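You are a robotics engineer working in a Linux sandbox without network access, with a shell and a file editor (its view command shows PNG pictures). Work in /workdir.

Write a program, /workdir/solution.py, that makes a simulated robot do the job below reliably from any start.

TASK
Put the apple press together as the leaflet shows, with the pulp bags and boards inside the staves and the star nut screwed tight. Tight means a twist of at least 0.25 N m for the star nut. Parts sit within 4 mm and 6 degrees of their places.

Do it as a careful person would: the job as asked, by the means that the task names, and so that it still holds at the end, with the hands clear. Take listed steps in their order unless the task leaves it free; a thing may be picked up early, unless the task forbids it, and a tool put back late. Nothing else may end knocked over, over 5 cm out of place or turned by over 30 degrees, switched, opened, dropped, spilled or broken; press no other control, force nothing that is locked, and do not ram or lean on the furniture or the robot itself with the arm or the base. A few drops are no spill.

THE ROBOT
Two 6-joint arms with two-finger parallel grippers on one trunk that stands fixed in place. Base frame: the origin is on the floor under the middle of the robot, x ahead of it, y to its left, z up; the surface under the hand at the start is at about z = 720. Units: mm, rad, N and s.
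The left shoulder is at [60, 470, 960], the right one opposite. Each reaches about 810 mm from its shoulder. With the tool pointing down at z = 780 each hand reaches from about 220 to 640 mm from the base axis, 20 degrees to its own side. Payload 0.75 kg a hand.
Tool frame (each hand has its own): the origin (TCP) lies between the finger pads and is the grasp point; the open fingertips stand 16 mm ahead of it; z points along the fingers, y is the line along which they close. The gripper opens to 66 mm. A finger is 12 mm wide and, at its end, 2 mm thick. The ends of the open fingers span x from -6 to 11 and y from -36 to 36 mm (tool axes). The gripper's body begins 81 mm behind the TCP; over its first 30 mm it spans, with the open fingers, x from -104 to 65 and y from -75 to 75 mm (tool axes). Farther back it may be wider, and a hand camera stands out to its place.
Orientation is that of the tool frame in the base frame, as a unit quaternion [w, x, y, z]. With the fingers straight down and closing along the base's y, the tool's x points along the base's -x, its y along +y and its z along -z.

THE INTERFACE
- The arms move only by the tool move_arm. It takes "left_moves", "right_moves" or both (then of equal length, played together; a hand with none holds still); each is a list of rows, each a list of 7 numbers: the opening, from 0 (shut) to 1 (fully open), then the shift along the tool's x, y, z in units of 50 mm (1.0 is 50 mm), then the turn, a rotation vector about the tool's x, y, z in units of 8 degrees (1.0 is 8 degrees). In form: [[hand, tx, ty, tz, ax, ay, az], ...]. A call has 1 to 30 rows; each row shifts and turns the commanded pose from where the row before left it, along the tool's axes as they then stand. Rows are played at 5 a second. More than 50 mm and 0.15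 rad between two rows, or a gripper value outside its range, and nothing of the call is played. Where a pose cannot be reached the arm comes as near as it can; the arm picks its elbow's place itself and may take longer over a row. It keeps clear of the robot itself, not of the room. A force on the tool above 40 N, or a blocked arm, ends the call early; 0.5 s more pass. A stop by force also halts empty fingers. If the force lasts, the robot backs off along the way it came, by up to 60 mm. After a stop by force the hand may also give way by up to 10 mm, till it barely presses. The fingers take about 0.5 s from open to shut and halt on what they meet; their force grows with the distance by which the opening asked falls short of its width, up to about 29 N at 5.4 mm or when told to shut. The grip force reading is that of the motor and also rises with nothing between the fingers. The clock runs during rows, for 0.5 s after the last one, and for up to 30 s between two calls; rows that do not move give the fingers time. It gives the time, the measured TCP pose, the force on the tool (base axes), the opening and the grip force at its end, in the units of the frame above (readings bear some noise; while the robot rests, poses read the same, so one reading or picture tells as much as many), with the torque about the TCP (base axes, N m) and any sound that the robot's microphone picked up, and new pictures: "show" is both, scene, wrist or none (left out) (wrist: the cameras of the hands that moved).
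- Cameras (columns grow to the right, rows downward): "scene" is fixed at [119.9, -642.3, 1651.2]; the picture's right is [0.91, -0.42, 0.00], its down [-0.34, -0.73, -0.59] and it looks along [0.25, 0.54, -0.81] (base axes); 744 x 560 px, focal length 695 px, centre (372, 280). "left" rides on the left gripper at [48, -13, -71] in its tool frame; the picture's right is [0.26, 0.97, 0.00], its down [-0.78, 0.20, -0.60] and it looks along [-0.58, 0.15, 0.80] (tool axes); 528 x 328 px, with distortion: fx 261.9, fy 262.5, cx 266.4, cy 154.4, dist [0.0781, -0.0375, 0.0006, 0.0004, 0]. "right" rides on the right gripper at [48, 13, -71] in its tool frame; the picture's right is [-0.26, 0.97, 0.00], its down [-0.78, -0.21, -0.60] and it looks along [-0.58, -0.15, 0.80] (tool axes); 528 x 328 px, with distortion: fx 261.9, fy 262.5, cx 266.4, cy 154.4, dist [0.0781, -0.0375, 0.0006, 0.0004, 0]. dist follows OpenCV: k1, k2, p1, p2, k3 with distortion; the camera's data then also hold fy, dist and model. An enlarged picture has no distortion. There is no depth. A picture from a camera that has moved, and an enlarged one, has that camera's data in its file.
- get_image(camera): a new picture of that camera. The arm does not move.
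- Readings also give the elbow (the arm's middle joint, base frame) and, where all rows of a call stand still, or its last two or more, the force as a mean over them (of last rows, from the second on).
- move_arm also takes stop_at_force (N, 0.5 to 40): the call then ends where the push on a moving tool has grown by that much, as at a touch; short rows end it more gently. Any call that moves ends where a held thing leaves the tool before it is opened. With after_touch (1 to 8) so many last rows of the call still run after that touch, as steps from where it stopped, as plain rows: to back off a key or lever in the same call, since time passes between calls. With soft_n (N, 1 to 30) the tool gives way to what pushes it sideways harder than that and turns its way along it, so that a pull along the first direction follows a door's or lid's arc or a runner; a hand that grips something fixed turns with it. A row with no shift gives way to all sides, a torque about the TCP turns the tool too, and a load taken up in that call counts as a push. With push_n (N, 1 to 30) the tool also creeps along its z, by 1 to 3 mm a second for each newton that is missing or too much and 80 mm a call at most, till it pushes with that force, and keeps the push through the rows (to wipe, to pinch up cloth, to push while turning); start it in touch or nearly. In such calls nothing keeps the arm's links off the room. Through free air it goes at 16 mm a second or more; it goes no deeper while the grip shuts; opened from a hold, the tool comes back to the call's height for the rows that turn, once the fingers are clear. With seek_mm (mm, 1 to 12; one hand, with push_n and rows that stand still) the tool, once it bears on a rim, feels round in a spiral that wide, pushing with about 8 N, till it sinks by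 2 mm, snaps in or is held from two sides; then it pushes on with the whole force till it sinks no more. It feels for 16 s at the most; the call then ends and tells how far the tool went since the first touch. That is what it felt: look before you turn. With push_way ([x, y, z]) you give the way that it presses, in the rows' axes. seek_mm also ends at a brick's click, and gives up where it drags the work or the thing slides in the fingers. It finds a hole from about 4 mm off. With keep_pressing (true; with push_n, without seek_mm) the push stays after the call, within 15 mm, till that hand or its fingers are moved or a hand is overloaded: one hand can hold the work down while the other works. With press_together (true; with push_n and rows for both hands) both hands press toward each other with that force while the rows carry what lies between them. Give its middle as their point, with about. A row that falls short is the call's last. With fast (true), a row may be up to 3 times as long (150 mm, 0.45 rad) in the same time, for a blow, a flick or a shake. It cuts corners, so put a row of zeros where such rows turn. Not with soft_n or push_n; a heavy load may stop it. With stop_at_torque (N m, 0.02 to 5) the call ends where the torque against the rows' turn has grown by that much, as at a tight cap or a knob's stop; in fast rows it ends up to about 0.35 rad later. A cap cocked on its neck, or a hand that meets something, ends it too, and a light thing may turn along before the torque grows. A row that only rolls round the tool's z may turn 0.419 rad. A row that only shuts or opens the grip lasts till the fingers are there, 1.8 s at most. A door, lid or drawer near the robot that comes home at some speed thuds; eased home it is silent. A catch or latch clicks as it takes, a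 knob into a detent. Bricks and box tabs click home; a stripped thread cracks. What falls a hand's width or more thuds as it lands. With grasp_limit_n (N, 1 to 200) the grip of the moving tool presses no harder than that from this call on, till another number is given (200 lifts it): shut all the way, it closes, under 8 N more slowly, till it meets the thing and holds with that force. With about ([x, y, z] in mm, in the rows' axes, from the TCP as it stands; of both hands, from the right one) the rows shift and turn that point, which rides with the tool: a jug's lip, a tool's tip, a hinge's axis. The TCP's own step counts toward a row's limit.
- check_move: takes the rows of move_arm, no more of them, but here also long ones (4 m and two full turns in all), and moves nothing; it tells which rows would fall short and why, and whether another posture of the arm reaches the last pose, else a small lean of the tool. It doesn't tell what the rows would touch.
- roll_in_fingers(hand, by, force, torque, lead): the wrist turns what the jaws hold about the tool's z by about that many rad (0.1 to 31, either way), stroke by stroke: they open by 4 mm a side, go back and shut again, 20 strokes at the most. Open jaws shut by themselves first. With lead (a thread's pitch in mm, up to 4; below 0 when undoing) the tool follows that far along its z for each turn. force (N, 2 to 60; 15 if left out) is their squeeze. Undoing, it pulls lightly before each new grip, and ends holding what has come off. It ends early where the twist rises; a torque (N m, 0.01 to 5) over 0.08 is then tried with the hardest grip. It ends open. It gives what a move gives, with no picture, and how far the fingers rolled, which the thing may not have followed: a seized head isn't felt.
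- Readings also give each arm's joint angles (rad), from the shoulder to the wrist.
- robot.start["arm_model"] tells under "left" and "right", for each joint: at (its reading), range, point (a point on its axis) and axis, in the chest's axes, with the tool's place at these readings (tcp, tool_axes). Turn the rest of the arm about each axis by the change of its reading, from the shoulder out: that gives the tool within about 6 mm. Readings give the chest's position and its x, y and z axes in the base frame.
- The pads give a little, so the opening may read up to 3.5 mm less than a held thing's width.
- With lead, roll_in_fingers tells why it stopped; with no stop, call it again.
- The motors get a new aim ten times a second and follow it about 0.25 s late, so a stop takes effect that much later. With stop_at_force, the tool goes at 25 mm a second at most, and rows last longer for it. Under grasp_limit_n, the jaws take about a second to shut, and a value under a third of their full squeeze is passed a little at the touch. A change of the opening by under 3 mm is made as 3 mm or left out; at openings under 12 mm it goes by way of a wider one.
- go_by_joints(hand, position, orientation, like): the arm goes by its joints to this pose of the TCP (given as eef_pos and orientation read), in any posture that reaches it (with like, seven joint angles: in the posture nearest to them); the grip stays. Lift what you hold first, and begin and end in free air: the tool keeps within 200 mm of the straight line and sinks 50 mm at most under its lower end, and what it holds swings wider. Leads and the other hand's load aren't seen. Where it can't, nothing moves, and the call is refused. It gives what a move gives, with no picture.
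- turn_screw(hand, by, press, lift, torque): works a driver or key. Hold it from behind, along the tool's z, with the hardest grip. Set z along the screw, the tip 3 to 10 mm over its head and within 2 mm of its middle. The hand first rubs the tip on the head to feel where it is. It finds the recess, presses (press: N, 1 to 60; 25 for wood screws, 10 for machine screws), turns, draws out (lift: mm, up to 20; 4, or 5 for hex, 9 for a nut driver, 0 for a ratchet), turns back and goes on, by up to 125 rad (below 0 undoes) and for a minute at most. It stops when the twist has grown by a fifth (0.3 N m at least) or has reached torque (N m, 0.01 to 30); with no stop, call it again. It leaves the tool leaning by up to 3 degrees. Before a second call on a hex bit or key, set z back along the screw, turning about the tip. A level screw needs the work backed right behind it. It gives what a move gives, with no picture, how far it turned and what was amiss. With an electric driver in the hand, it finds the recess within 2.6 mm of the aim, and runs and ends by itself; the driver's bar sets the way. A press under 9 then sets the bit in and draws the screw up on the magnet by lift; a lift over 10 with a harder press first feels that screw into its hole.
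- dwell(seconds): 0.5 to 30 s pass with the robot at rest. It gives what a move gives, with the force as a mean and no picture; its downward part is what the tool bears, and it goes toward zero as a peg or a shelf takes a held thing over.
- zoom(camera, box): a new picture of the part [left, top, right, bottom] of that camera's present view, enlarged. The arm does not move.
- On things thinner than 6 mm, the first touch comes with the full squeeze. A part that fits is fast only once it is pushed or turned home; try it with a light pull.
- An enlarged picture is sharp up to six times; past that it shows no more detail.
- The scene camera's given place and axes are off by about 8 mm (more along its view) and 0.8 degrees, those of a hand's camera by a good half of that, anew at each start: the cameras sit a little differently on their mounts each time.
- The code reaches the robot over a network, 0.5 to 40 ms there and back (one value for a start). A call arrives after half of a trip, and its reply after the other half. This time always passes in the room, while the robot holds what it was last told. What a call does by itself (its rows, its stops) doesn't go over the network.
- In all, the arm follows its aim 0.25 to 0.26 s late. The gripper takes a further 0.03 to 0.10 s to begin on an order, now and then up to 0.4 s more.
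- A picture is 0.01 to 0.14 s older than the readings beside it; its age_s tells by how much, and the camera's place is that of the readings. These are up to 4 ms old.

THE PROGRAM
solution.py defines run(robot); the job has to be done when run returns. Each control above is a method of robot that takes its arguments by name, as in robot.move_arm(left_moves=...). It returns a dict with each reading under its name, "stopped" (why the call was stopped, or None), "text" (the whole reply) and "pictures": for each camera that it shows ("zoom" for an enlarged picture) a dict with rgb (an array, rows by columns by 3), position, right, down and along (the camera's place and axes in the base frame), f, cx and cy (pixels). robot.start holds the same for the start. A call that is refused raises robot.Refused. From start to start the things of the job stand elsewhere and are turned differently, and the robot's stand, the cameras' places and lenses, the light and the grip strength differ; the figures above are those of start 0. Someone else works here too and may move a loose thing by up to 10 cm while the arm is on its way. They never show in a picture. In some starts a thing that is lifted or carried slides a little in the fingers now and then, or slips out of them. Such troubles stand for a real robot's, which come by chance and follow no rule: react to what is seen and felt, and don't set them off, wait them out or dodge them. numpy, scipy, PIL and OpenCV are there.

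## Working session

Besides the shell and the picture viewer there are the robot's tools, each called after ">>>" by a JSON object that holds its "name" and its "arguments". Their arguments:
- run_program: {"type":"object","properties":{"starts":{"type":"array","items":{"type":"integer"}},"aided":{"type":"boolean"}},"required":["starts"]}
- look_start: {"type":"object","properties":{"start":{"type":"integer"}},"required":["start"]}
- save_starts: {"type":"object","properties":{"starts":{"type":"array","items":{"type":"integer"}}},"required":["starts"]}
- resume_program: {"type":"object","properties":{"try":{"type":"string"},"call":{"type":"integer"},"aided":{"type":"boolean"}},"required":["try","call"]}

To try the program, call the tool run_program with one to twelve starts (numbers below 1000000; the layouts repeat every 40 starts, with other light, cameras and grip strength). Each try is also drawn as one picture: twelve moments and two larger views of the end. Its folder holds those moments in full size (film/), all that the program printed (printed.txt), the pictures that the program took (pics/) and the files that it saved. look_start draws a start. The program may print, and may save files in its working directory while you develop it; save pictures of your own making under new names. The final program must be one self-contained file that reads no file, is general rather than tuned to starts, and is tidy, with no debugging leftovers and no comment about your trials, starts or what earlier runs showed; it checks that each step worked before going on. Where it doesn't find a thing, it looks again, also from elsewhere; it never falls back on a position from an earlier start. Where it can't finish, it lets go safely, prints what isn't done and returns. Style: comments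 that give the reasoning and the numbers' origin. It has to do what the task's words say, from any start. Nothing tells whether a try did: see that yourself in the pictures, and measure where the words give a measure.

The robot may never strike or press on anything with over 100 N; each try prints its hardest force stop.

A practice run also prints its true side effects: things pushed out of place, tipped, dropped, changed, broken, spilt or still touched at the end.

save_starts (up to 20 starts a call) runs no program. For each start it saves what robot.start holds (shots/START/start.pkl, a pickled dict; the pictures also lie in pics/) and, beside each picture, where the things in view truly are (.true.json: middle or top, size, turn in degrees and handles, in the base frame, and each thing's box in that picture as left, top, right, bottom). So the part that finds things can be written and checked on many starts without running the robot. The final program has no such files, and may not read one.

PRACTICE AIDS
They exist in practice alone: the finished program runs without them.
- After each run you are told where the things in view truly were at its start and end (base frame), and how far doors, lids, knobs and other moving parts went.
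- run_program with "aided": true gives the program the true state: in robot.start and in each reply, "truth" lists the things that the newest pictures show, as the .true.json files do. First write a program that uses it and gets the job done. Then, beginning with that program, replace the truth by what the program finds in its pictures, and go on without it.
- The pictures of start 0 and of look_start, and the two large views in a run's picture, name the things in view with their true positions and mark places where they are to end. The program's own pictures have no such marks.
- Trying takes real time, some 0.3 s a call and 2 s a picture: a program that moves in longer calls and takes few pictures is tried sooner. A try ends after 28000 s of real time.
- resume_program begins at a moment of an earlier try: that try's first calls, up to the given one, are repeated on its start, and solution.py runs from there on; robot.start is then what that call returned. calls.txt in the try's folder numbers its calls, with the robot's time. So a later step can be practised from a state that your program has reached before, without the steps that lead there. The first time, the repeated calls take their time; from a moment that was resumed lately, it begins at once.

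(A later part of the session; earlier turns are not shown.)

```bash
cd /workdir && cat src/p74_plans.py src/p75_hands.py
```

```text
# ------------------------------------------------------------------- plans

class Seat:
    """A part's place in the press, given in the pan's axes.

    The part begins to enter it `mouth` mm higher up and has to be `within` so many mm of its line by then.
    Each of `ways` is (cost, points in the seat's axes from just over the mouth out into free air), and each
    of `strokes` is (cost, angle by which the part is turned there before it is let go).
    """

    def __init__(self, kind, local, mouth, within, room, ways, strokes=((0, 0),)):
        self.kind, self.local, self.mouth, self.within, self.room = kind, local, mouth, within, room
        self.ways, self.strokes = ways, strokes


def on_spindle(kind, z):
    mouth = SPINDLE_TOP - z
    return Seat(kind, shift(z=z), mouth, 0.9, 5, [(0, [(0, 0, mouth + 4.5), (0, 0, mouth + 32)]),
                                                  (0.4, [(0, 0, mouth + 4.5), (0, 0, mouth + 16)])])


def beside_spindle(z):
    """Ways for a half-round part: in from outside or, where the arm is too short for that, along its flat face."""
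    return [(toll, [(0, 0, z), (0, 1, z + 18), (x, y, z + 21)]) for x, y, toll in ((0, 25, 0), (25, 7, 1), (-25, 7, 1))]


# A stave that came straight down could catch on the board, 4 mm beside it.  So it comes in low: from outside
# or, where the arm is too short for that, from the side on which there is no stave yet.
STAVE_WAYS = [(toll + extra, [(0, 0, 23), (2, 0, high - 2), (x, y, high)])
              for high, extra in ((55, 0), (36, 0.3)) for x, y, toll in ((22, 0, 0), (9, 22, 0.2), (9, -22, 0.2))]
BAG_SEATS = [Seat(BAG, turn(Z, a) @ shift(z=FLOOR), 18.5, 1.3, 3, beside_spindle(24)) for a in (0, math.pi)]
BOARD_SEATS = [Seat(BOARD, turn(Z, a) @ shift(z=115), 0, 1.3, 3, beside_spindle(6)) for a in (0, math.pi)]
STAVE_SEATS = [Seat(STAVE, turn(Z, rad(30 * k)) @ shift(POCKET_RADIUS, 0, FLOOR), 18.5, 0.9, 3, STAVE_WAYS)
               for k in range(12)]
HOOP_SEAT = Seat(HOOP, shift(z=132), 18, 0.9, 4, [(0, [(0, 0, 22), (0, 0, 68)])])
BLOCK_SEAT, WASHER_SEAT = on_spindle(BLOCK, 131), on_spindle(WASHER, 159.5)
# The nut is first set on the spindle's top.  It is turned by whole sixths, so that the grip is the same each time.
STROKES = [(0, rad(120)), (0.8, rad(60))]
NUT_SEAT = Seat(NUT, shift(z=SPINDLE_TOP - 1), 0, 0.9, 8.5, [(0, [(0, 0, 5.5), (0, 0, 30)])], STROKES)
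# The leaflet's steps 2 to 9.  Within a step the order is free.
STEPS = [BAG_SEATS, BOARD_SEATS, STAVE_SEATS[:6], STAVE_SEATS[6:], [HOOP_SEAT], [BLOCK_SEAT], [WASHER_SEAT], [NUT_SEAT]]
LIFT = [(0, 0, 20), (0, 0, 45)]     # the way up from where a thing is taken
DETOUR = 2.0        # what it costs to put a thing down on the way and take it anew


def toppled(thing):
    return thing.kind is BAG and 45 < lean(thing.T) < 135 and not thing.holder


class Planner(Survey):
    """Choosing the order of the parts, and for each the arm, the grasp and any stop on the way."""

    def __init__(self, robot):
        super().__init__(robot)
        self.later = {}         # the seats for the present kind of part that are still to come, and their berths

    def loose(self, kind):
        return [t for t in self.all_of(kind) if t.seat is None]

    def stand_in(self, kind, T):
        part = copy.copy(self.probe)
        part.kind, part.local = kind, T
        return part

    def open_seats(self, seats):
        return [seat for seat in seats if all(thing.seat is not seat for thing in self.things)]

    def source(self, thing):
        """The fingers open well clear of a thing, unless it is in the pan or something else is too close for that."""
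        if thing.holder:
            return Held(thing, GRASPS[thing.kind].only(inv(thing.local), thing.holder.width + 1))
        for room in (8.5, 5, 3)[2 * int(np.linalg.norm((thing.middle - self.pan.T[:3, 3])[:2]) < 80):]:
            berth = Berth(self, thing, thing.T, LIFT, room)
            if self.taking(berth) < 2 * DETOUR:
                break
        return berth

    def taking(self, source):
        return Transfer(self.arms, [(source, Held(source.thing, source.grasps))]).cost

    def ration(self, sources):
        """Put a toll on those of some like parts that later seats will need.

        Many a seat is within reach of one arm only, and so is many a part.
        """
        costs = np.array([[min(Transfer(self.arms, [(source, b) for b in berths], 3 * DETOUR).cost, 3 * DETOUR)
                           for berths in self.later.values()] for source in sources])
        without = [np.delete(costs, k, 0) for k in range(len(sources))]
        tolls = [rest[linear_sum_assignment(rest)].sum() for rest in without]
        for source, toll in zip(sources, tolls):
            source.toll = toll - min(tolls)

    def berths(self, seat, thing):
        T = self.pan.T @ seat.local
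        berths = [Berth(self, thing, T, np.array(way) @ T[:3, :3].T, seat.room, toll + extra, seat, stroke)
                  for toll, way in seat.ways for extra, stroke in seat.strokes]
        return [b for b in berths if Placed(thing.solids(b.way[-1] @ T)).gap(b.obstacles, 8) >= 8]

    def order(self, kind):
        """The open seats for a kind, with their berths, in an order in which no part is in the way of a later one.

        It is found backwards: with all of them filled, the part that is easiest to take out goes in last.
        """
        steps = [self.open_seats(step) for step in STEPS if step[0].kind is kind]
        things, order = list(self.things), {}
        parts = {seat: self.stand_in(kind, self.pan.T @ seat.local) for step in steps for seat in step}

        def cost(seat):
            return Transfer(self.arms, [(Held(parts[seat], GRASPS[kind]), berth) for berth in berths[seat]]).cost

        for step in steps[::-1]:
            for _ in step:
                self.things = things + list(parts.values())
                berths = {seat: self.berths(seat, parts[seat]) for seat in step if seat in parts}
                last = min(berths, key=cost)
                order = {last: berths[last], **order}
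                del parts[last]
        self.things = things
        return order

    def neighbours(self, thing):
        """All that stands out from the table and the work boards, but for this thing."""
        return Placed([s for t in self.things if t is not thing and not t.holder
                       for s in t.solids()[t.kind in (MAT, TRAY):]] + [(STAND, np.eye(4))])

    def stations(self, thing, rests, count):
        """Up to so many berths, drawn at random round the pan, at which a thing can be left in one of these poses."""
        others = self.neighbours(thing)
        for _ in range(30 * count):
            rest = rests[self.random.integers(len(rests))]
            x, y = self.random.normal((self.pan.T[0, 3] - 60, self.pan.T[1, 3] / 2), (100, 190))
            place = shift(x, y) @ turn(Z, self.random.uniform(-math.pi, math.pi))
            level = self.level_under(thing.kind, place, rest)
            gap = Placed(thing.solids(shift(z=level) @ place @ rest)).gap(others, 45) if level else 0
            # A toppled bag needs room round it to be stood up.
            roomy = all(math.dist(bag.middle[:2], (x, y)) > 200 for bag in filter(toppled, self.things))
            if gap > 12 and count and roomy:
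                count -= 1
                yield Berth(self, thing, shift(z=level) @ place @ rest, [(0, 0, 6), (0, 0, 36)], 6, (45 - gap) / 60)

    def meetings(self, thing):
        """Berths in mid-air, drawn at random, at which one hand could hold a stave or the hoop out to the other.

        A lying stave can only be taken nearly square to its length, which does not suit every pocket.
        A narrow table has no room for the hoop where both arms reach it.
        """
        others, mesh = self.neighbours(thing), thing.kind.mesh
        angles = ((90, 90, 0), (25, 20, 40)) if thing.kind is STAVE else (0, (90, 0, 0))
        for _ in range(900):
            x, y, z = self.random.uniform((260, -150, 50), (520, 150, 260))
            slant, slope, roll = np.radians(self.random.normal(*angles))
            T = shift(x, y, TABLE + z) @ turn(Z, slant) @ turn(Y, slope) @ turn(Z, roll) @ shift(*-mesh.middle)
            if Placed(thing.solids(T)).gap(others, 30) >= 30:
                # Were it to fall, it had better fall only a little way, and onto the bare table.
                below = Placed(thing.solids(shift(z=25 - z) @ T)).gap(others, 30)
                edge = max(self.off_table(apply(T, mesh.corners)).max() + 30, 0)
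                yield Berth(self, thing, T, [], 8.5, z / 200 + (30 - max(below, 0) + edge) / 25)

    def park(self, source, rests):
        """A transfer to any station, in the first of these poses for which there is one."""
        for rest in rests:
            transfer = Transfer(self.arms, [(source, station) for station in self.stations(source.thing, [rest], 80)])
            if transfer:
                return transfer.chosen()
        raise Stuck(f"no way was found to move a {source.thing.kind.name}")

    def plan(self, seat, things, detour=DETOUR, whim=0.0):
        """The first transfer on the cheapest way of one of these things to a seat, directly or by a station.

        Random tolls of up to `whim` keep a choice that has failed from being made over and over.
        """
        part = things[0] if len(things) == 1 else self.stand_in(seat.kind, np.eye(4))     # all others stay obstacles
        sources, targets = [self.source(thing) for thing in things], self.berths(seat, part)
        if len(sources) > 1:
            self.ration(sources)
        elif part.holder and part.kind in (STAVE, HOOP):
            sources.append(Offer(self, part, part.T, part.holder, part.holder.q))
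        for source in sources:
            source.toll += self.random.uniform(0, whim, len(source.grasps.costs))
        for target in targets:
            target.toll += self.random.uniform(0, whim)
        best = Transfer(self.arms, [(s, t) for s in sources for t in targets])
        if best.cost < detour + 0.5:
            return best.chosen()
        total, rests, easiest = best.cost, [rest for rest, _ in seat.kind.rests], min(sources, key=self.taking)
        least = self.taking(easiest) + detour
        # A stave is laid on its face or its edge, whichever suits the next grasp; all else stays upright.
        stations = self.stations(part, rests if seat.kind is STAVE else rests[:1], 900)
        meetings = self.meetings(part) if seat.kind in (STAVE, HOOP) else []
        for stops in (meetings, stations) if seat.kind is STAVE else (stations, meetings):
            for n, stop in enumerate(stops):
                if total <= least or (n >= 200 and total < np.inf):
                    break
                first = Transfer(self.arms, [(s, stop) for s in sources], total - detour)
                if first:
                    if not stop.way:
                        stop = Offer(self, part, stop.T, first.arm, first.arm.joints_for(first.goal @ first.grasp))
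                    second = Transfer(self.arms, [(stop, t) for t in targets], total - detour - first.cost)
                    if second:
                        best, total = first, first.cost + second.cost + detour
        # If one stop will not do, the thing is moved anyhow, and upright if it can be: from there it may.
        return best.chosen() if best else self.park(easiest, rests)


# ---------------------------------------------------------------- handling

PRESS = 16.0        # mm by which a command may lead a thing that is held up; the soft arm then presses with 10 to 20 N


class Lost(Exception):
    """A thing is not where it was thought to be, on the table or in the hand."""

    def __init__(self, thing):
        super().__init__(f"a {thing.kind.name} is not where it was")
        self.thing = thing


def misfit(thing, T):
    """How far (mm, degrees) a thing is from a pose, or from the nearest that its symmetry makes the same."""
    D = inv(T) @ thing.T
    period = GRASPS[thing.kind].period
    twist = 0 if thing.kind in (BLOCK, WASHER, NUT) else math.degrees(wrap(heading(D), period))
    off = thing.middle - apply(T, thing.kind.mesh.middle)
    off[2] = max(abs(off[2]) - 2.5, 0)      # what it rests on sets its height, which pictures tell to 2.5 mm
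    return np.array([np.linalg.norm(off), math.hypot(lean(D), twist)])


def levelled(thing, T):
    """A thing's own place and heading at the height and level of the pose T, which pictures tell less well."""
    middle = thing.kind.mesh.middle
    R = rot(Z * heading(thing.T @ inv(T))) @ T[:3, :3]
    return pose((*thing.middle[:2], apply(T, middle)[2]), R) @ shift(*-middle)


def wound(T, nut, angle):
    """The pose T as it is carried along when a nut at the pose `nut` is turned clockwise down its thread."""
    x, y = nut[:2, 3]
    return shift(x, y, -PITCH * angle / (2 * math.pi)) @ turn(Z, -angle) @ shift(-x, -y) @ T


class Hands(Planner):
    """Taking things up and putting them down, under the eyes of all three cameras."""

    # Looking.

    def sees(self, camera, thing):
        return self.in_sight(camera.T, camera, samples(thing), self.bodies(but=[thing]) + self.robot_solids())

    def pictures_of(self, thing):
        """New pictures from those cameras that have a thing in sight, each first corrected by the pan if it can be.

        One that has never been is left out: it may be so far off that it takes one thing's edges for another's.
        """
        pictures = []
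        for camera in self.cameras:
            if self.sees(camera, thing) > 0.2:
                due = camera not in self.sighted or (thing is not self.pan
                                                     and apart(camera.T, self.sighted[camera])[0] > 10)
                if due and self.sees(camera, self.pan) > 0.2:
                    self.sight_pan(self.picture(camera, samples(self.pan)))
                if camera in self.sighted:
                    pictures.append(self.picture(camera, samples(thing), 14))
        return pictures

    def look(self, thing, doubts, about=None, least=LIKE_ENOUGH - 0.05):
        """Fit a thing anew, allowing that it has moved by each of `doubts` in turn.  Returns whether it was seen.

        A wider doubt wins only by a clearly better fit, as it gives more room to a false one.
        """
        pictures = self.pictures_of(thing)
        if not pictures:
            return False
        before, best = self.belief.P.copy(), (least - 0.05, None, None)
        for doubt in doubts:
            thing.loosen(doubt, about)
            fit = self.fit(thing, pictures)
            if fit.likeness > best[0] + 0.05:
                best = fit.likeness, fit, self.belief.P
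            self.belief.P = before.copy()
            if fit.likeness > 0.5 and fit.surprise < 4.5:
                break
        if best[1]:
            self.belief.P = best[2]
            best[1].accept()
        return bool(best[1])

    def look_in_hand(self, arm):
        """See how a thing sits in the fingers now: it can slide along the pads and turn between them."""
        thing = arm.load
        doubts = [spread((1, 0.2, 1), (0.3, 1.5, 0.3)), spread((4, 0.5, 4), (1.5, 6, 1.5)),
                  spread((8, 1, 8), (4, 18, 4))]
        if arm.dropped:
            raise Lost(thing)
        return self.look(thing, doubts, arm.tool @ shift(*PAD))

    def check_pan(self):
        """The pan stands free, so it may have been shifted with all that is in it."""
        shares = {camera: self.sees(camera, self.pan) for camera in self.sighted}
        if self.look(self.pan, [spread((mm, mm, 0), (0, 0, mm / 2)) for mm in (0.15, 3)]):
            self.sighted.update({camera: camera.T for camera in shares if shares[camera] > 0.2})
        elif max(shares.values()) > 0.5:
            raise Lost(self.pan)

    def watch(self, arm, points, postures, thing, anew=False):
        """Have the other hand's camera on these points of a thing, well clear of these postures of this arm.

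        A held thing turns most easily about the line along which the fingers close, which shows best along that line.
        """
        other, closing = self.other(arm), arm.tool_at(postures[0])[:3, 1]
        avoid = Placed([s for q in postures for s in arm.with_load(q)])
        screens = arm.solids(postures[0])
        eye = other.camera.T
        if (not anew and np.linalg.norm(eye[:3, 3] - points.mean(0)) < 400 and abs(eye[:3, 2] @ closing) > 0.4
                and Placed(other.solids()).gap(avoid, 40) >= 40
                and self.in_sight(eye, other.camera, points, self.bodies([thing]) + screens + other.solids()) > 0.7):
            return

        def cost(T, _):
            sameness = np.maximum(0, 1 - np.linalg.norm(T[:, :3, 3] - eye[:3, 3], axis=1) / 150)
            return -2.5 * np.abs(T[:, :3, 2] @ closing) + 5 * anew * sameness

        for share, far in ((0.85, 340), (0.6, 430), (0.35, 600)):
            q = self.viewpoint(other, points, (210, far), (10, 60), cost, share, [thing], avoid, screens)
            way = q is not None and self.route(other, other.q, q)
            if way:
                return other.follow(other.through(way))
        self.go(other, HOME)

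    # Taking.

    def approach(self, arm, T):
        """Go to a tool pose, the other arm drawing back if it stands too near."""
        q, other = arm.joints_for(T), self.other(arm)
        if Placed(arm.with_load(q)).gap(Placed(other.solids()), 35) < 35:
            self.go(other, HOME)
        self.go(arm, q)
        arm.expect(T, 25)

    def bring(self, arm, T, onward, point, within, tries):
        """Home in on the tool pose T till a point (tool axes) is so near its line towards the pose `onward`.

        Returns how near it came.
        """
        way = unit(onward[:3, 3] - T[:3, 3])
        for k in range(tries + 1):
            arm.expect(T, 12)
            miss = apply(arm.tool, point) - apply(T, point)
            aside = np.linalg.norm(np.cross(miss, way))
            if (aside < within * (1 + 0.25 * max(k - 3, 0)) and abs(miss @ way) < 2.5) or k == tries:
                return aside
            arm.home_in(T, onward)

    def hover(self, arm, T, opening, thing, leeway):
        """Go to a tool pose near a thing.  Returns whether that is still within `leeway` (mm, degrees) of its place."""
        if abs(arm.opening - opening) > 3:
            arm.set_opening(opening)
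        arm.anchor()
        self.approach(arm, T)
        planned = thing.T
        if not (self.look_in_hand(thing.holder) if thing.holder else
                self.look(thing, [spread((1, 1, 0.3), (0.3, 0.3, 1)), spread((6, 6, 1), (1, 1, 8))])):
            raise Lost(thing)
        return (np.array(apart(thing.T, planned)) < leeway).all()

    def reach(self, transfer):
        """Bring the open fingers round a thing.  Returns False if it is no longer where the plan took it to be."""
        arm, thing = transfer.arm, transfer.source.thing
        opening = min(transfer.width + 2 * transfer.source.room, FULL_OPENING)
        if not self.hover(arm, thing.T @ transfer.grasp @ shift(z=-BACK), opening, thing, (6, 8)):
            return False
        # The hand is put in line while its fingertips are still short of the thing, and once more round it.
        for short, within in ((26, 1.5), (0, 2.0)):
            tool = thing.T @ transfer.grasp
            arm.glide(tool @ shift(z=-short), speed=0.35)
            self.bring(arm, tool @ shift(z=-short), tool @ shift(z=10), PAD, within, 3)
        return True

    def take(self, transfer):
        arm, berth, thing = transfer.arm, transfer.source, transfer.source.thing
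        if not self.reach(transfer):
            return False
        if not arm.pinch(transfer.width):
            self.let_go(arm, transfer.width + 2 * berth.room)
            raise Lost(thing)
        giver = thing.holder
        self.hold(arm, thing)
        if giver:
            giver.load = None
            self.let_go(giver, giver.gripped + 20)
        # Pinched askew, it may or may not turn square to the pads.
        askew = math.degrees(math.acos(np.abs(transfer.grasp[:3, 1]).max()))
        thing.loosen(spread(0, (0, 0, 0.6 * askew)), thing.T @ pose(apply(transfer.grasp, PAD)))
        arm.glide(*[w @ arm.tool for w in berth.way], speed=0.35)
        return True

    def hold(self, arm, thing):
        """The pads centre the thing and turn it square to them; along them it may be anywhere near."""
        arm.load, arm.gripped = thing, arm.width
        thing.put(thing.T, spread(0, 0), arm)
        thing.loosen(spread((2, 1.2, 2), (1.5, 3, 2)), arm.tool @ shift(*PAD))

    # Putting down.

    def let_go(self, arm, opening):
        if arm.load:
            arm.load.put(arm.load.T, spread(1, 1))
        arm.load = None
        arm.set_opening(opening)
        arm.glide(arm.tool @ shift(z=-BACK), gain=0)

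    def arrive(self, transfer):
        """Bring the held thing to just over the mouth of its berth.  Returns False if the plan no longer holds."""
        arm, berth, thing = transfer.arm, transfer.target, transfer.arm.load

        def tool(way):
            return way @ transfer.goal @ inv(thing.local)

        def steady():
            """Whether the thing is seen, and sits in the fingers much as the plan took it to."""
            if not self.look_in_hand(arm):
                self.watch(arm, points, postures, thing, anew=True)
                if not self.look_in_hand(arm):
                    raise Lost(thing)
            return (np.array(apart(inv(thing.local), transfer.grasp)) < (4, 4)).all()

        low, high = berth.way[0], berth.way[-1]
        postures = [arm.joints_for(tool(w)) for w in berth.way + [shift(z=60) @ high]]
        postures += self.sweep(arm, tool(np.eye(4)), transfer.goal, berth.stroke)
        points = np.r_[samples(thing, low @ transfer.goal), samples(thing, high @ transfer.goal)]
        self.watch(arm, points, postures, thing)
        self.check_pan()
        if (np.array(apart(self.pan.T, berth.landmark)) > (5, 4)).any():
            return False
        if berth.seat:
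            transfer.goal = self.pan.T @ inv(berth.landmark) @ transfer.goal
        self.approach(arm, tool(high))
        if not steady():
            return False
        arm.glide(*[tool(w) for w in berth.way[::-1]], speed=0.35, gain=0.4)
        within = berth.seat.within if berth.seat else 3
        if steady() and self.bring(arm, tool(low), tool(np.eye(4)), thing.local[:3, 3], within, 6) < within + 1.2:
            return True
        arm.glide(*[w @ inv(low) @ arm.tool for w in berth.way[1:]], speed=0.35, gain=0)
        return False

    def sink(self, arm, goal, height):
        """Push the held thing down, by its command, till it would be so high over the pose `goal` or is held up."""
        while True:
            left = arm.load.T[2, 3] - goal[2, 3] - height
            step = min(left, PRESS - arm.lead)
            if step > 1:
                arm.nudge(*[-Z * s for s in np.linspace(0, step, math.ceil(step / 3) + 1)[1:]])
            if step <= 1 or step == left:
                return arm.load.T[2, 3] - goal[2, 3]

    def enter(self, arm, goal, mouth):
        """Get the held thing through the mouth of its seat.  Returns whether it went in.

        Where it catches, the soft arm presses it on the rim with some 7 N while a small circle finds the opening.
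        """
        height = self.sink(arm, goal, max(mouth - 11, 0))
        for radius in (2.5, 3.5):
            if height > mouth - 5.5:
                arm.nudge(*[radius * (rot(Z * rad(a)) @ X) for a in range(0, 361, 45)], np.zeros(3))
                height = arm.load.T[2, 3] - goal[2, 3]
        return height <= mouth - 5.5

    def sweep(self, arm, T, nut, angle):
        """Postures all through a stroke from the tool pose T, and drawn back from those."""
        return [arm.joints_for(wound(T, nut, a) @ shift(z=z))
                for a in np.arange(0, angle + 0.01, rad(30)) for z in (0, -BACK)]

    def wind(self, arm, T, nut, angle, pace=7, **options):
        """Take the tool from pose T round a nut at that pose, at so many degrees a row."""
        poses = [wound(T, nut, angle * share) for share in eased(abs(angle) / rad(pace))]
        arm.follow(list(arm.joints_for(np.array(poses))), **options)

    def deliver(self, transfer, leeway):
        """Put the held thing down within `leeway` (mm, degrees) of its berth.  Returns False if it is still held."""
        if not self.arrive(transfer):
            return False
        arm, berth, thing, goal = transfer.arm, transfer.target, transfer.arm.load, transfer.goal
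        mouth = berth.seat.mouth if berth.seat else 0
        if not mouth or self.enter(arm, goal, mouth):
            # Pressed hard, the arm would give way sideways and drag the thing along.
            if self.sink(arm, goal, -1.0) > 2.5 and mouth:
                self.sink(arm, goal, -2.0)
            if berth.stroke:
                self.wind(arm, shift(z=-2) @ goal @ inv(thing.local), goal, berth.stroke, gain=0)
            if self.look_in_hand(arm) and (misfit(thing, goal) < leeway).all():
                self.let_go(arm, arm.gripped + 1 + 2 * berth.room)
                return True
        rise = shift(z=goal[2, 3] - thing.T[2, 3])
        arm.glide(*[w @ rise @ arm.tool for w in berth.way], speed=0.3, gain=0)
        return False
```

```bash
cd /workdir && cat src/p30_shapes.py src/p70_grasps.py; cat dev/d.py; cat /tmp/s47.py
```

```text
# ------------------------------------------------------------------ shapes
# Sizes are those of the parts themselves, measured in calibrated close-up pictures.  A part's origin
# is the middle of its underside as it stands in the finished press (the pan's: on the table).

TABLE = 720.0           # table top, from the robot's description
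BOARD_TOP = 729.0       # the parts are laid out on and beside two 9 mm work boards
FLOOR = 30.0            # the pan's floor, over the table
POCKET_RADIUS = 61.0    # twelve pockets, every 30 degrees from the rib
POCKET_TOP = 48.5
SPINDLE_TOP = 180.0
STAVE_LENGTH = 120.0
PITCH = 2.0             # of the spindle's thread


class Kind:
    """A sort of thing: its look (mesh, colour), the convex solids that it fills, and the ways it can lie.

    Each of `rests` is (turn about x, turn about z before that, turn after which it looks the same), in degrees.
    The mesh is true to about `vague` mm, which no number of edges in a picture can make up for.
    """

    def __init__(self, name, colour, rests, faces, solids=None, vague=0.3, **look):
        self.name, self.colour, self.vague = name, colour, vague
        self.mesh = Mesh(*faces, **look)
        self.solids = [Solid(s) for s in (faces if solids is None else solids)]
        self.rests = [(self.resting(turn(X, rad(over)) @ turn(Z, rad(round_z))), rad(period))
                      for over, round_z, period in rests]

    def resting(self, T):
        """The pose T, shifted so that the thing stands on the origin."""
        x, y, _ = apply(T, self.mesh.middle)
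        return shift(-x, -y, -apply(T, self.mesh.corners)[:, 2].min()) @ T


def half_round(r, flat, n):
    a = np.linspace(math.asin(flat / r), math.pi - math.asin(flat / r), n)
    return r * np.c_[np.cos(a), np.sin(a)]


def bored_disc(r, height):
    return lathe([(r, 0), (r, height), (8.7, height), (6.7, height - 2), (6.7, 0)], 32, closed=True)


def fence(inner, outer, z0, z1):
    return loft([ring(outer, z0), ring(outer, z1), ring(inner, z1), ring(inner, z0)], closed=True)


def pan_kind():
    """Its rib lies along x and its spout points along -y; what is drawn of it looks the same every 30 degrees."""
    pocket = fence(rectangle(10.5, 22.5), rectangle(17.5, 29.6), FLOOR, POCKET_TOP)
    faces = [lathe([(87, 24), (91.2, 45.8), (90.7, 45.8), (84.5, FLOOR)], 48),
             lathe([(6, FLOOR), (6, SPINDLE_TOP - 1), (5, SPINDLE_TOP)], 16)]
    faces += [apply(turn(Z, rad(30 * k)) @ shift(POCKET_RADIUS), pocket) for k in range(12)]
    solids = [lathe([(94, 0), (94, POCKET_TOP)], 16), lathe([(6.2, FLOOR), (6.2, SPINDLE_TOP)], 12),
              box(-8, 8, -116, -90, 0, 37)]
    return Kind("pan", "red", [(0, 0, 30)], faces, solids, vague=0.15)


LUGS = [box(x - 3.5, x + 3.5, -12.5, 12.5, 20, 45) for x in (66, -66)]


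def hoop_kind():
    """A skirt that goes round the staves, a rim that lies on them, and two lugs on its x axis."""
    band = lathe([(72.5, 0), (72.5, 20), (55, 20), (55, 17), (69, 17), (69, 0)], 48, closed=True)
    sectors = [apply(turn(Z, rad(30 * k)), prism([[73, -19.5], [73, 19.5], [54, 14.5], [54, -14.5]], 0, 20))
               for k in range(12)]
    return Kind("hoop", "red", [(0, 0, 180)], [band] + LUGS, sectors + LUGS, vague=0.4)


def nut_kind():
    a = np.arange(36) * rad(10)
    star = ((24.5 + 3.7 * np.cos(6 * a)) * np.array([np.cos(a), np.sin(a)])).T
    hub = lathe([(15, 0), (15, 14)], 16)
    return Kind("nut", "black", [(0, 0, 60), (53, 0, 360), (90, 0, 360), (180, 0, 60)],
                [prism(star, 14, 28), hub], [prism(star[::6], 14, 28), hub], vague=0.6, spacing=2.0, relief=0.15)


PAN, HOOP, NUT = pan_kind(), hoop_kind(), nut_kind()
STAVE = Kind("stave", "oak", [(90, 90, 180), (90, 0, 180)], [box(-5, 5, -11, 11, 0, STAVE_LENGTH)],
             vague=0.2, spacing=2.5, rounding=1.5)
BAG = Kind("bag", "cream", [(0, 0, 360), (90, 0, 180), (90, 180, 180), (90, 162, 360)],
           [prism(half_round(50, 9, 21), 0, 85)], [prism(half_round(50, 9, 11), 0, 85)], vague=0.6, rounding=4.0)
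BOARD = Kind("board", "oak", [(0, 0, 360), (90, 0, 180), (90, 180, 180)],
             [prism(half_round(52, 8, 21), 0, 16)], [prism(half_round(52, 8, 11), 0, 16)], rounding=1.2)
BLOCK = Kind("block", "walnut", [(0, 0, 1), (90, 0, 180)], [bored_disc(28, 28.5)], [prism(circle(28, 16), 0, 28.5)])
WASHER = Kind("washer", "grey", [(0, 0, 1), (90, 0, 180)], [bored_disc(21, 12)], [prism(circle(21, 16), 0, 12)])

# The staves wait in two rows of six sockets.
SOCKETS = [shift(x, y) for x in (-31, 31) for y in range(-110, 111, 44)]
RACK = Kind("rack", "oak", [(0, 0, 180)], [apply(T, STAVE.mesh.quads) for T in SOCKETS], spacing=5.0, rounding=1.5)
TRAY = Kind("rack's board", "beech", [],
            [apply(T, fence(rectangle(13, 26), rectangle(19, 32), 0, 10)) for T in SOCKETS],
            [box(-60, 250, -135, 135, TABLE - BOARD_TOP, 0), box(-41, -21, -127, 127, 0, 11),
             box(21, 41, -127, 127, 0, 11)], spacing=6.0)
MAT = Kind("work board", "beech", [(0, 0, 90)], [prism(rectangle(270, 270), 0, BOARD_TOP - TABLE)], spacing=6.0)
# An A3 card that leans back by 30 degrees on a foot.  It faces the robot, to within 45 degrees.
LEAFLET = Kind("leaflet", "white", [(0, 0, 90)],
               [loft([ring(oblong(x - 2, x + 2, -211, 211), z) for x, z in ((0, 0), (147, 257))])],
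               [loft([ring(oblong(-4, 195, -214, 214), 0), ring(oblong(143, 153, -214, 214), 260)])], spacing=10.0)


def finger(side):
    sections = [(-75, -21, 21, 6, 27), (-43, -27, 27, 5, 27), (16, -2, 8, 0, 1.5)]     # z, x from, to, y from, to
    return Solid(loft([ring(oblong(x0, x1, *sorted((side * y0, side * y1))), z) for z, x0, x1, y0, y1 in sections]))


FULL_OPENING = 66.0
FINGERS = [finger(1), finger(-1)]
# In the tool's axes: the fingers' rail, the gripper's body, and the housings on either side of it.
PALM = [Solid(b) for b in (box(-20, 20, -75, 75, -100, -73), box(-40, 30, -38, 38, -175, -90),
                           box(-118, -30, -24, 24, -140, -92))]
CAMERA_HOUSING = Solid(box(20, 63, -27, 27, -100, -72))
HAND_ENDS = np.array([[0, 35, 16], [0, -35, 16], [0, 75, -80], [0, -75, -80], [-118, 0, -116], [63, 0, -86]])
# In the axes of the links: turret, upper arm, the two halves of the forearm, wrist.
LIMBS = [Solid(b) for b in (box(-50, 50, -62, 62, -127, 35), box(-30, 75, -52, 52, 0, 325),
                            box(-30, 30, -50, 50, -20, 200), box(-30, 30, -38, 38, 0, 115),
                            box(-25, 25, -36, 36, -20, 50))]


def hand_solids(T, opening):
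    fingers = [(f, T @ shift(y=side * opening / 2)) for f, side in zip(FINGERS, (1, -1))]
    return fingers + [(s, T) for s in PALM + [CAMERA_HOUSING]]


def arm_solids(frames, opening):
    return hand_solids(frames[-1], opening) + list(zip(LIMBS[1:], frames[1:]))


# ------------------------------------------------------------------ grasps

PAD = np.array([3.0, 0.0, 10.0])    # the middle of the finger pads, in the tool's axes
BACK = 42.0                         # mm that the open hand comes in and draws off along its fingers


class Grasps:
    """The ways to pinch a kind of thing, and the turns after which the thing is the same as before.

    Each of `holds` is a line (point between the pads, closing direction, width, cost) and a tilt (degrees) by which
    the hand, coming from above and either way round, leans about that line.  The thing is the same after each turn
    by `period` degrees and, if it is `reversible`, upside down.
    """

    def __init__(self, kind, holds, period, reversible=False):
        self.period = rad(period)
        ends = [np.eye(4)] + [shift(z=2 * kind.mesh.middle[2]) @ turn(Y, math.pi)] * reversible
        self.symmetries = np.array([turn(Z, rad(a)) @ end for end in ends for a in range(0, 360, period)])
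        body, rows = Placed([(s, np.eye(4)) for s in kind.solids]), []
        for (point, closing, width, cost), tilt in holds:
            ahead = rot(closing * rad(tilt)) @ -Z
            for y in (closing, -closing):
                R = np.c_[np.cross(y, ahead), y, ahead]
                G = pose(point - R @ PAD, R)
                if Placed(hand_solids(G, width)[2:]).gap(body, 6) >= 6:
                    rows.append((G, width, cost))
        self.poses, self.widths, self.costs = (np.array(column) for column in zip(*rows))

    @cached_property
    def attitudes(self):
        """All the ways in which the thing can be turned, about 20 degrees apart."""
        k = np.arange(200)
        height = 1 - (k + 0.5) / 100
        spiral = np.c_[np.sqrt(1 - height[:, None] ** 2) * np.c_[np.cos(2.4 * k), np.sin(2.4 * k)], height]
        ups = []
        for up in np.r_[[Z, -Z, Y, -Y], spiral]:
            if all((self.symmetries[:, :3, :3] @ up @ other).max() < math.cos(rad(14)) for other in ups):
                ups.append(up)
        return [turn(Z, rad(degrees)) @ turn(Y, -math.acos(z)) @ turn(Z, -math.atan2(y, x))
                for x, y, z in ups for degrees in range(0, 360, 18)]

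    def only(self, G, width):
        """The same thing with this one grasp."""
        single = copy.copy(self)
        single.poses, single.widths, single.costs = G[None], np.array([width]), np.zeros(1)
        return single


def half_round_lines(r, flat, z, cost=0.0):
    """From flat to round face.  The spindle stands at the flat's middle, so the finger has to go in beside it."""
    lines = []
    for x in (0, 11, -11, 16, -16, 21, -21):
        top = math.sqrt(r * r - max(abs(x) - 3, 0) ** 2)
        lines.append(((x, (top + flat) / 2, z), Y, top - flat, cost + abs(x) / 20))
    return lines


def slanting_lines(r, flat, z):
    """Along a radius, askew to the flat face.  They hold less well, but the hand can lean in other directions."""
    lines = []
    for degrees in (12, -12, 22, -22, 32, -32):
        closing, near = rot(Z * rad(degrees)) @ Y, flat / math.cos(rad(degrees)) - 5 * abs(math.tan(rad(degrees)))
        lines.append((closing * (r + near) / 2 + Z * z, closing, r - near, 1.5 + abs(degrees) / 8))
    return lines


TILTS = range(-80, 81, 8)
STAVE_TOP = STAVE_LENGTH - 8
# The lines off a stave's axis keep the fingertips off the table where it lies.  Those at its middle get it
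# out of a corner.
STAVE_ENDS = [((0, 0, STAVE_TOP), X, 10, 0), ((0, 0, STAVE_TOP), Y, 22, 0.8),
              ((4, 0, STAVE_TOP), Y, 22, 1.6), ((-4, 0, STAVE_TOP), Y, 22, 1.6)]
STAVE_MIDDLES = [line for side in (1, -1) for line in (((0, 7 * side, 72), X, 10, 3), ((4 * side, 0, 72), Y, 22, 3))]
GRASPS = {
    STAVE: Grasps(STAVE, [*product(STAVE_ENDS, TILTS), *product(STAVE_MIDDLES, (-90, -70, -50, 50, 70, 90))],
                  180, True),
    BAG: Grasps(BAG, product(half_round_lines(50, 9, 76) + slanting_lines(50, 9, 76), TILTS), 360, True),
    BOARD: Grasps(BOARD, product(half_round_lines(52, 8, 10.5) + half_round_lines(52, 8, 12.5, 0.7)
                                 + slanting_lines(52, 8, 10.5), TILTS), 360, True),
    BLOCK: Grasps(BLOCK, product([((0, 0, 21), X, 56, 0)], TILTS), 15, True),
    WASHER: Grasps(WASHER, product([((0, 0, 8.5), X, 42, 0)], TILTS), 15, True),
    # The last line is for a nut that lies on its star.
    NUT: Grasps(NUT, [*product([((0, 0, 22), Y, 49, 0), ((0, 0, 22), X, 56, 0.6)], range(-176, 181, 8)),
                      *product([((0, 0, 17), Y, 49, 1)], range(104, 257, 8))], 60),
    HOOP: Grasps(HOOP, product([((66, 0, 35), X, 7, 0)], TILTS), 180)}


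def near_turret(tools):
    """Whether the hand comes within the 115 mm of a shoulder's axis that the robot keeps it out of (by check_move)."""
    x, y, z = np.moveaxis(tools[..., :3, :3] @ HAND_ENDS.T + tools[..., :3, 3:], -2, 0)
    return ((np.hypot(x - 60, np.abs(y) - 470) < 120) & (z < 945)).any(-1)


def strain(q, tools):
    """What speaks against postures: a leaning hand, and joints near their ends or the arm near its full stretch."""
    tilt = np.arccos(np.clip(-tools[..., 2, 2], -1, 1))
    room = np.minimum(q - Q_LOW, Q_HIGH - q)
    cost = 0.5 * tilt ** 2 + (np.maximum(0, 1 - room / [0.2, 0.2, 0.4, 0.4, 0.3, 0.3]) ** 2).sum(-1)
    return np.where(reachable(q, 0.03) & (tilt < rad(88)) & ~near_turret(tools), cost, np.inf)


class Berth:
    """A pose at which a thing is taken or left, and what each grasp of each arm would cost there.

    `way` are the shifts (base axes) that lead the held thing from there into free air; a berth in mid-air has none.
    `room` is how far each open finger stands off the thing, `toll` is what speaks against the berth itself, and
    the hand has to be able to turn the thing there by the angle `stroke`, clockwise.
    """

    def __init__(self, cell, thing, T, way, room, toll=0.0, seat=None, stroke=0.0):
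        self.cell, self.thing, self.T, self.room, self.toll, self.seat = cell, thing, T, room, toll, seat
        self.way, self.grasps, self.known, self.stroke = [pose(w) for w in way], GRASPS[thing.kind], {}, stroke
        self.landmark, self.shunned = cell.pan.T, None

    def survey(self, arm, grasps):
        """Postures and their strain for every symmetry and grasp, heedless of obstacles, and each grasp's least."""
        if (arm, grasps) not in self.known:
            tools = (self.T @ grasps.symmetries)[:, None] @ grasps.poses
            turned = [self.T @ turn(Z, -a) @ inv(self.T) @ tools for a in np.arange(self.stroke, 0.01, -rad(20))]
            tools = np.array([w @ tools for w in self.way[::-1]] + [tools @ shift(z=-BACK), tools] + turned[::-1]
                             + [t @ shift(z=-BACK) for t in turned[:1]])
            q = arm.joints_for(tools)
            steady = np.abs(np.diff(q, axis=0)).max((0, 3)) < 1.0
            cost = strain(q, tools)
            cost = np.where(steady, (cost[len(self.way) + 1] + cost.max(0)) / 2, np.inf)
            self.known[arm, grasps] = q, cost, cost.min(0)
        return self.known[arm, grasps]

    @cached_property
    def obstacles(self):
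        return self.cell.obstacles(None, but=[self.thing])

    def least(self, arm, grasps):
        """For each grasp, what it costs at the very least, as far as that has been worked out."""
        return self.survey(arm, grasps)[2]

    def cost(self, arm, grasps, k):
        """What grasp k costs with the obstacles in mind, and the symmetry to use."""
        if (arm, grasps, k) not in self.known:
            q, strains, least = self.survey(arm, grasps)
            width, best = grasps.widths[k], (np.inf, 0)
            for s in np.argsort(strains[:, k]):
                if strains[s, k] >= best[0]:
                    break
                fingers, rest = 6.0, 8.0        # clearances that are enough; much less is only a last resort
                for n, posture in list(enumerate(q[:, s, k]))[::-1]:
                    solids = arm.solids(posture, min(width + 2 * self.room * (n >= len(self.way)), FULL_OPENING))
                    fingers = Placed(solids[:2]).gap(self.obstacles, fingers)
                    rest = Placed(solids[2:]).gap(self.obstacles, rest) if fingers > 0 else 0
                    if rest < 5 or (self.shunned and Placed(solids).gap(self.shunned, 40) < 40):
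                        break
                else:
                    cramped = 1.5 * (1 - fingers / 6) ** 2 + 3 * max(0, 1 - fingers) + (8 - rest)
                    best = min(best, (strains[s, k] + cramped, s))
            self.known[arm, grasps, k], least[k] = best, best[0]
        return self.known[arm, grasps, k]


class Offer(Berth):
    """A thing at T as one arm, in the posture q, holds it out to the other."""

    def __init__(self, cell, thing, T, giver, q):
        super().__init__(cell, thing, T, [], 8.5)
        self.giver, self.shunned = giver, Placed(giver.solids(q, FULL_OPENING))

    def least(self, arm, grasps):
        return super().least(arm, grasps) + (np.inf if arm is self.giver else 0)


class Held:
    """Stands in for a berth where the thing is in a hand already, or where any grasp will do."""

    def __init__(self, thing, grasps):
        self.thing, self.grasps, self.T, self.toll = thing, grasps, thing.T, 0.0

    def least(self, arm, grasps):
        return np.full(len(grasps.poses), 0 if self.thing.holder in (arm, None) else np.inf)

    def cost(self, arm, grasps, k):
        return 0.0, 0


class Transfer:
    """The cheapest way, if it costs less than `bound`, for an arm to bring a thing from a source to a target."""

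    def __init__(self, arms, pairs, bound=np.inf):
        self.cost = np.inf
        options = []
        for source, target in pairs:
            for arm in arms:
                tolls = source.grasps.costs + source.toll + target.toll
                least = tolls + source.least(arm, source.grasps) + target.least(arm, source.grasps)
                options += [(least[k], tolls[k], k, arm, source, target) for k in np.flatnonzero(least < bound)]
        for least, toll, k, arm, source, target in sorted(options, key=lambda o: o[0]):
            if least >= self.cost:
                break
            grasps = source.grasps
            there, end = target.cost(arm, grasps, k)
            here, start = source.cost(arm, grasps, k) if there < np.inf else (0, 0)
            if here + there + toll < min(self.cost, bound):
                self.cost, self.width = here + there + toll, grasps.widths[k]
                self.arm, self.source, self.target = arm, source, target
                self.symmetry, self.grasp = grasps.symmetries[start], grasps.poses[k]
                self.goal = target.T @ grasps.symmetries[end]

    def chosen(self):
        """Turn the thing's axes so that `grasp` is the tool's pose in them, and `goal` theirs at the end."""
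        self.source.thing.relabel(self.symmetry)
        return self

    def __bool__(self):
        return bool(self.cost < np.inf)
import glob,pickle,time,sys
for f in sorted(glob.glob('/workdir/src/p*.py')): exec(compile(open(f).read(),f,'exec'))
from PIL import Image
np.set_printoptions(precision=2,suppress=True,linewidth=200)
def show(ims,cols=2,out='/tmp/v.png'):
    h=max(i.shape[0] for i in ims); w=max(i.shape[1] for i in ims); M=np.zeros((h*((len(ims)+cols-1)//cols),w*cols,3),np.uint8)
    for k,i in enumerate(ims): M[k//cols*h:k//cols*h+i.shape[0],k%cols*w:k%cols*w+i.shape[1]]=i
    Image.fromarray(M).save(out)
def draw(p,items,scale=1,col=(0,255,0),im=None,occl=True):
    if im is None: im=cv2.resize(p.rgb,None,fx=scale,fy=scale,interpolation=cv2.INTER_AREA if scale<1 else cv2.INTER_CUBIC)
    for k,(m,T) in enumerate(items):
        for u in Outline(p,m,T,(items[:k]+items[k+1:]+p.robot_solids) if occl else []).uv:
            cv2.circle(im,tuple(int(round(x*16)) for x in (u+.5)*scale-.5),10,col,-1,cv2.LINE_AA,4)
    return im
def label(im,t): cv2.putText(im,str(t),(4,16),0,.5,(0,0,0),3); cv2.putText(im,str(t),(4,16),0,.5,(255,255,255),1); return im
class R0: pass
def load(n,run='013'):
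    D=pickle.load(open(f'/workdir/runs/{run}_start{n}/rec.pkl','rb')); r=R0(); r.start=D['start']; return Cell(r),D
def goto(c,d):
    for a,q,w in zip(c.arms,d['q'],d['w']): a.arrive(q); a.width=w
    return Picture(dict(scene=c.scene,left=c.arms[0].camera,right=c.arms[1].camera)[d['cam']],d['data'],c.robot_solids())
def truepan(D): tp=[t for t in D['truth'] if 'pan' in t['name']][0]; return shift(*tp['centre'][:2],720)@turn(Z,rad(tp['yaw']))@shift(0,11)
STARTS=[0,1,2,4,6,7,13,15,17]
def truerack(D):
    S=[t for t in D['truth'] if 'stave' in t['name']]; c=np.array([t['centre'][:2] for t in S]); return shift(*(c.min(0)+c.max(0))/2,729)@turn(Z,rad(S[0]['yaw']+90))
def calibrated(n):
    c,D=load(n); P=truepan(D); K=truerack(D)
    pan=c.add(PAN,P,spread((.4,.4,.3),(.03,.03,.4))); rack=c.add(RACK,K,spread((1,1,.3),(.03,.03,.5)))
    for it in range(2):
        pics=[]
        for d in D['rec']:
            p=goto(c,d); p.tag=d['tag']
            for th in (pan,rack)[:it+1]:
                f=c.fit(th,[p])
                if f.score>0.4 and f.amount>40: f.accept()
            pics.append(p.freeze())
        if it==0:
            for o in c.arms+[a.camera for a in c.arms]+[c.scene]: c.belief.restart(o.block,np.diag(o.doubt**2))
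            pan.put(P,spread((.4,.4,.3),(.03,.03,.4)))
    for p in pics: p.maps={}
    return c,D,pics
import json
def shot_truth(n):
    allt={}
    for cam in('scene','left','right'):
        for t in json.load(open(f'/workdir/shots/{n}/pics/000_{cam}.true.json'))['things']: allt[(t['name'],tuple(t['centre']))]=t
    return dict(truth=list(allt.values()))
def blank(n):
    r=R0(); r.start=pickle.load(open(f'/workdir/shots/{n}/start.pkl','rb')); c=Cell(r); c.unexplored=[]; return c
def closeups():
    A=pickle.load(open('/workdir/runs/009_start0/cal.pkl','rb')); r=R0(); r.start=A['start']; c=Cell(r); P=shift(453,-40,720)@turn(Z,rad(-90)); out={}
    def go(d):
        for a in c.arms: a.arrive(read_joints(d['read'],a.name)); a.width=d['read'][a.name+'_width']
        return Picture(c.arms[d['side']=='right'].camera,d['pic'],c.robot_solids())
    pan=c.add(PAN,P,spread((.4,.4,.3),(.03,.03,.4)))
    for it in range(2):
        for d in A['D']:
            if d['what']=='pan':
                f=c.fit(pan,[go(d)])
                if f.score>.4: f.accept()
        if it==0:
            for o in c.arms+[a.camera for a in c.arms]: c.belief.restart(o.block,np.diag(o.doubt**2))
    for d in A['D']: out.setdefault(d['what'],[]).append(go(d).freeze())
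    return c,out
def loadck(path):
    exec(open('/workdir/dev/harness.py').read().split('def overlay')[0],globals())
    global ROB
    ROB=R0(); return restore(path)
def centre(t): return t.middle
def loadjob(p):
    c=loadck('/workdir/runs/'+p); c.__class__=Job
    if c.bare.shape!=TILES.shape[:2]: c.bare=np.pad(c.bare,[(2,4),(0,0)]); c.map_under([t for t in c.things if t.kind in GRASPS and t.kind is not STAVE])
    if p<'066':
        m=c.all_of(MAT)[0]; T=c.square_patch()[1]
        if np.linalg.norm((T-m.T)[:2,3])>20: m.local=T
    return c
def planview(c,extra=[],out='/tmp/v.png',ret=False):
    im=np.full((640,1300,3),255,np.uint8); px=lambda p:np.int32(np.c_[620-p[:,1],800-p[:,0]])
    for t in TILES[c.bare>0]: u=px(t[None])[0]; im[max(u[1]-5,0):u[1]+5,u[0]-5:u[0]+5]=(200,215,255)
    for pairs,col in [(t.solids(),(0,0,0)) for t in c.things]+extra:
        for s,T in pairs: cv2.polylines(im,[cv2.convexHull(px(apply(T,s.corners)))],True,col,1)
    if ret: return im
    Image.fromarray(im).save(out)
exec(open('/workdir/dev/d.py').read())
c=loadjob('075_start47/ck_109.pkl'); bags=c.all_of(BAG); b=bags[0]
T=turn(X,rad(-90)); T=pose((353.3,-23.5,740.4),(turn(Z,rad(-4))@T)[:3,:3])@shift(*-BAG.mesh.middle); b.put(T,spread(1,1)); print(b.T[2,:3],b.T[:3,2])
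for a in c.arms: a.arrive(HOME.copy())
```

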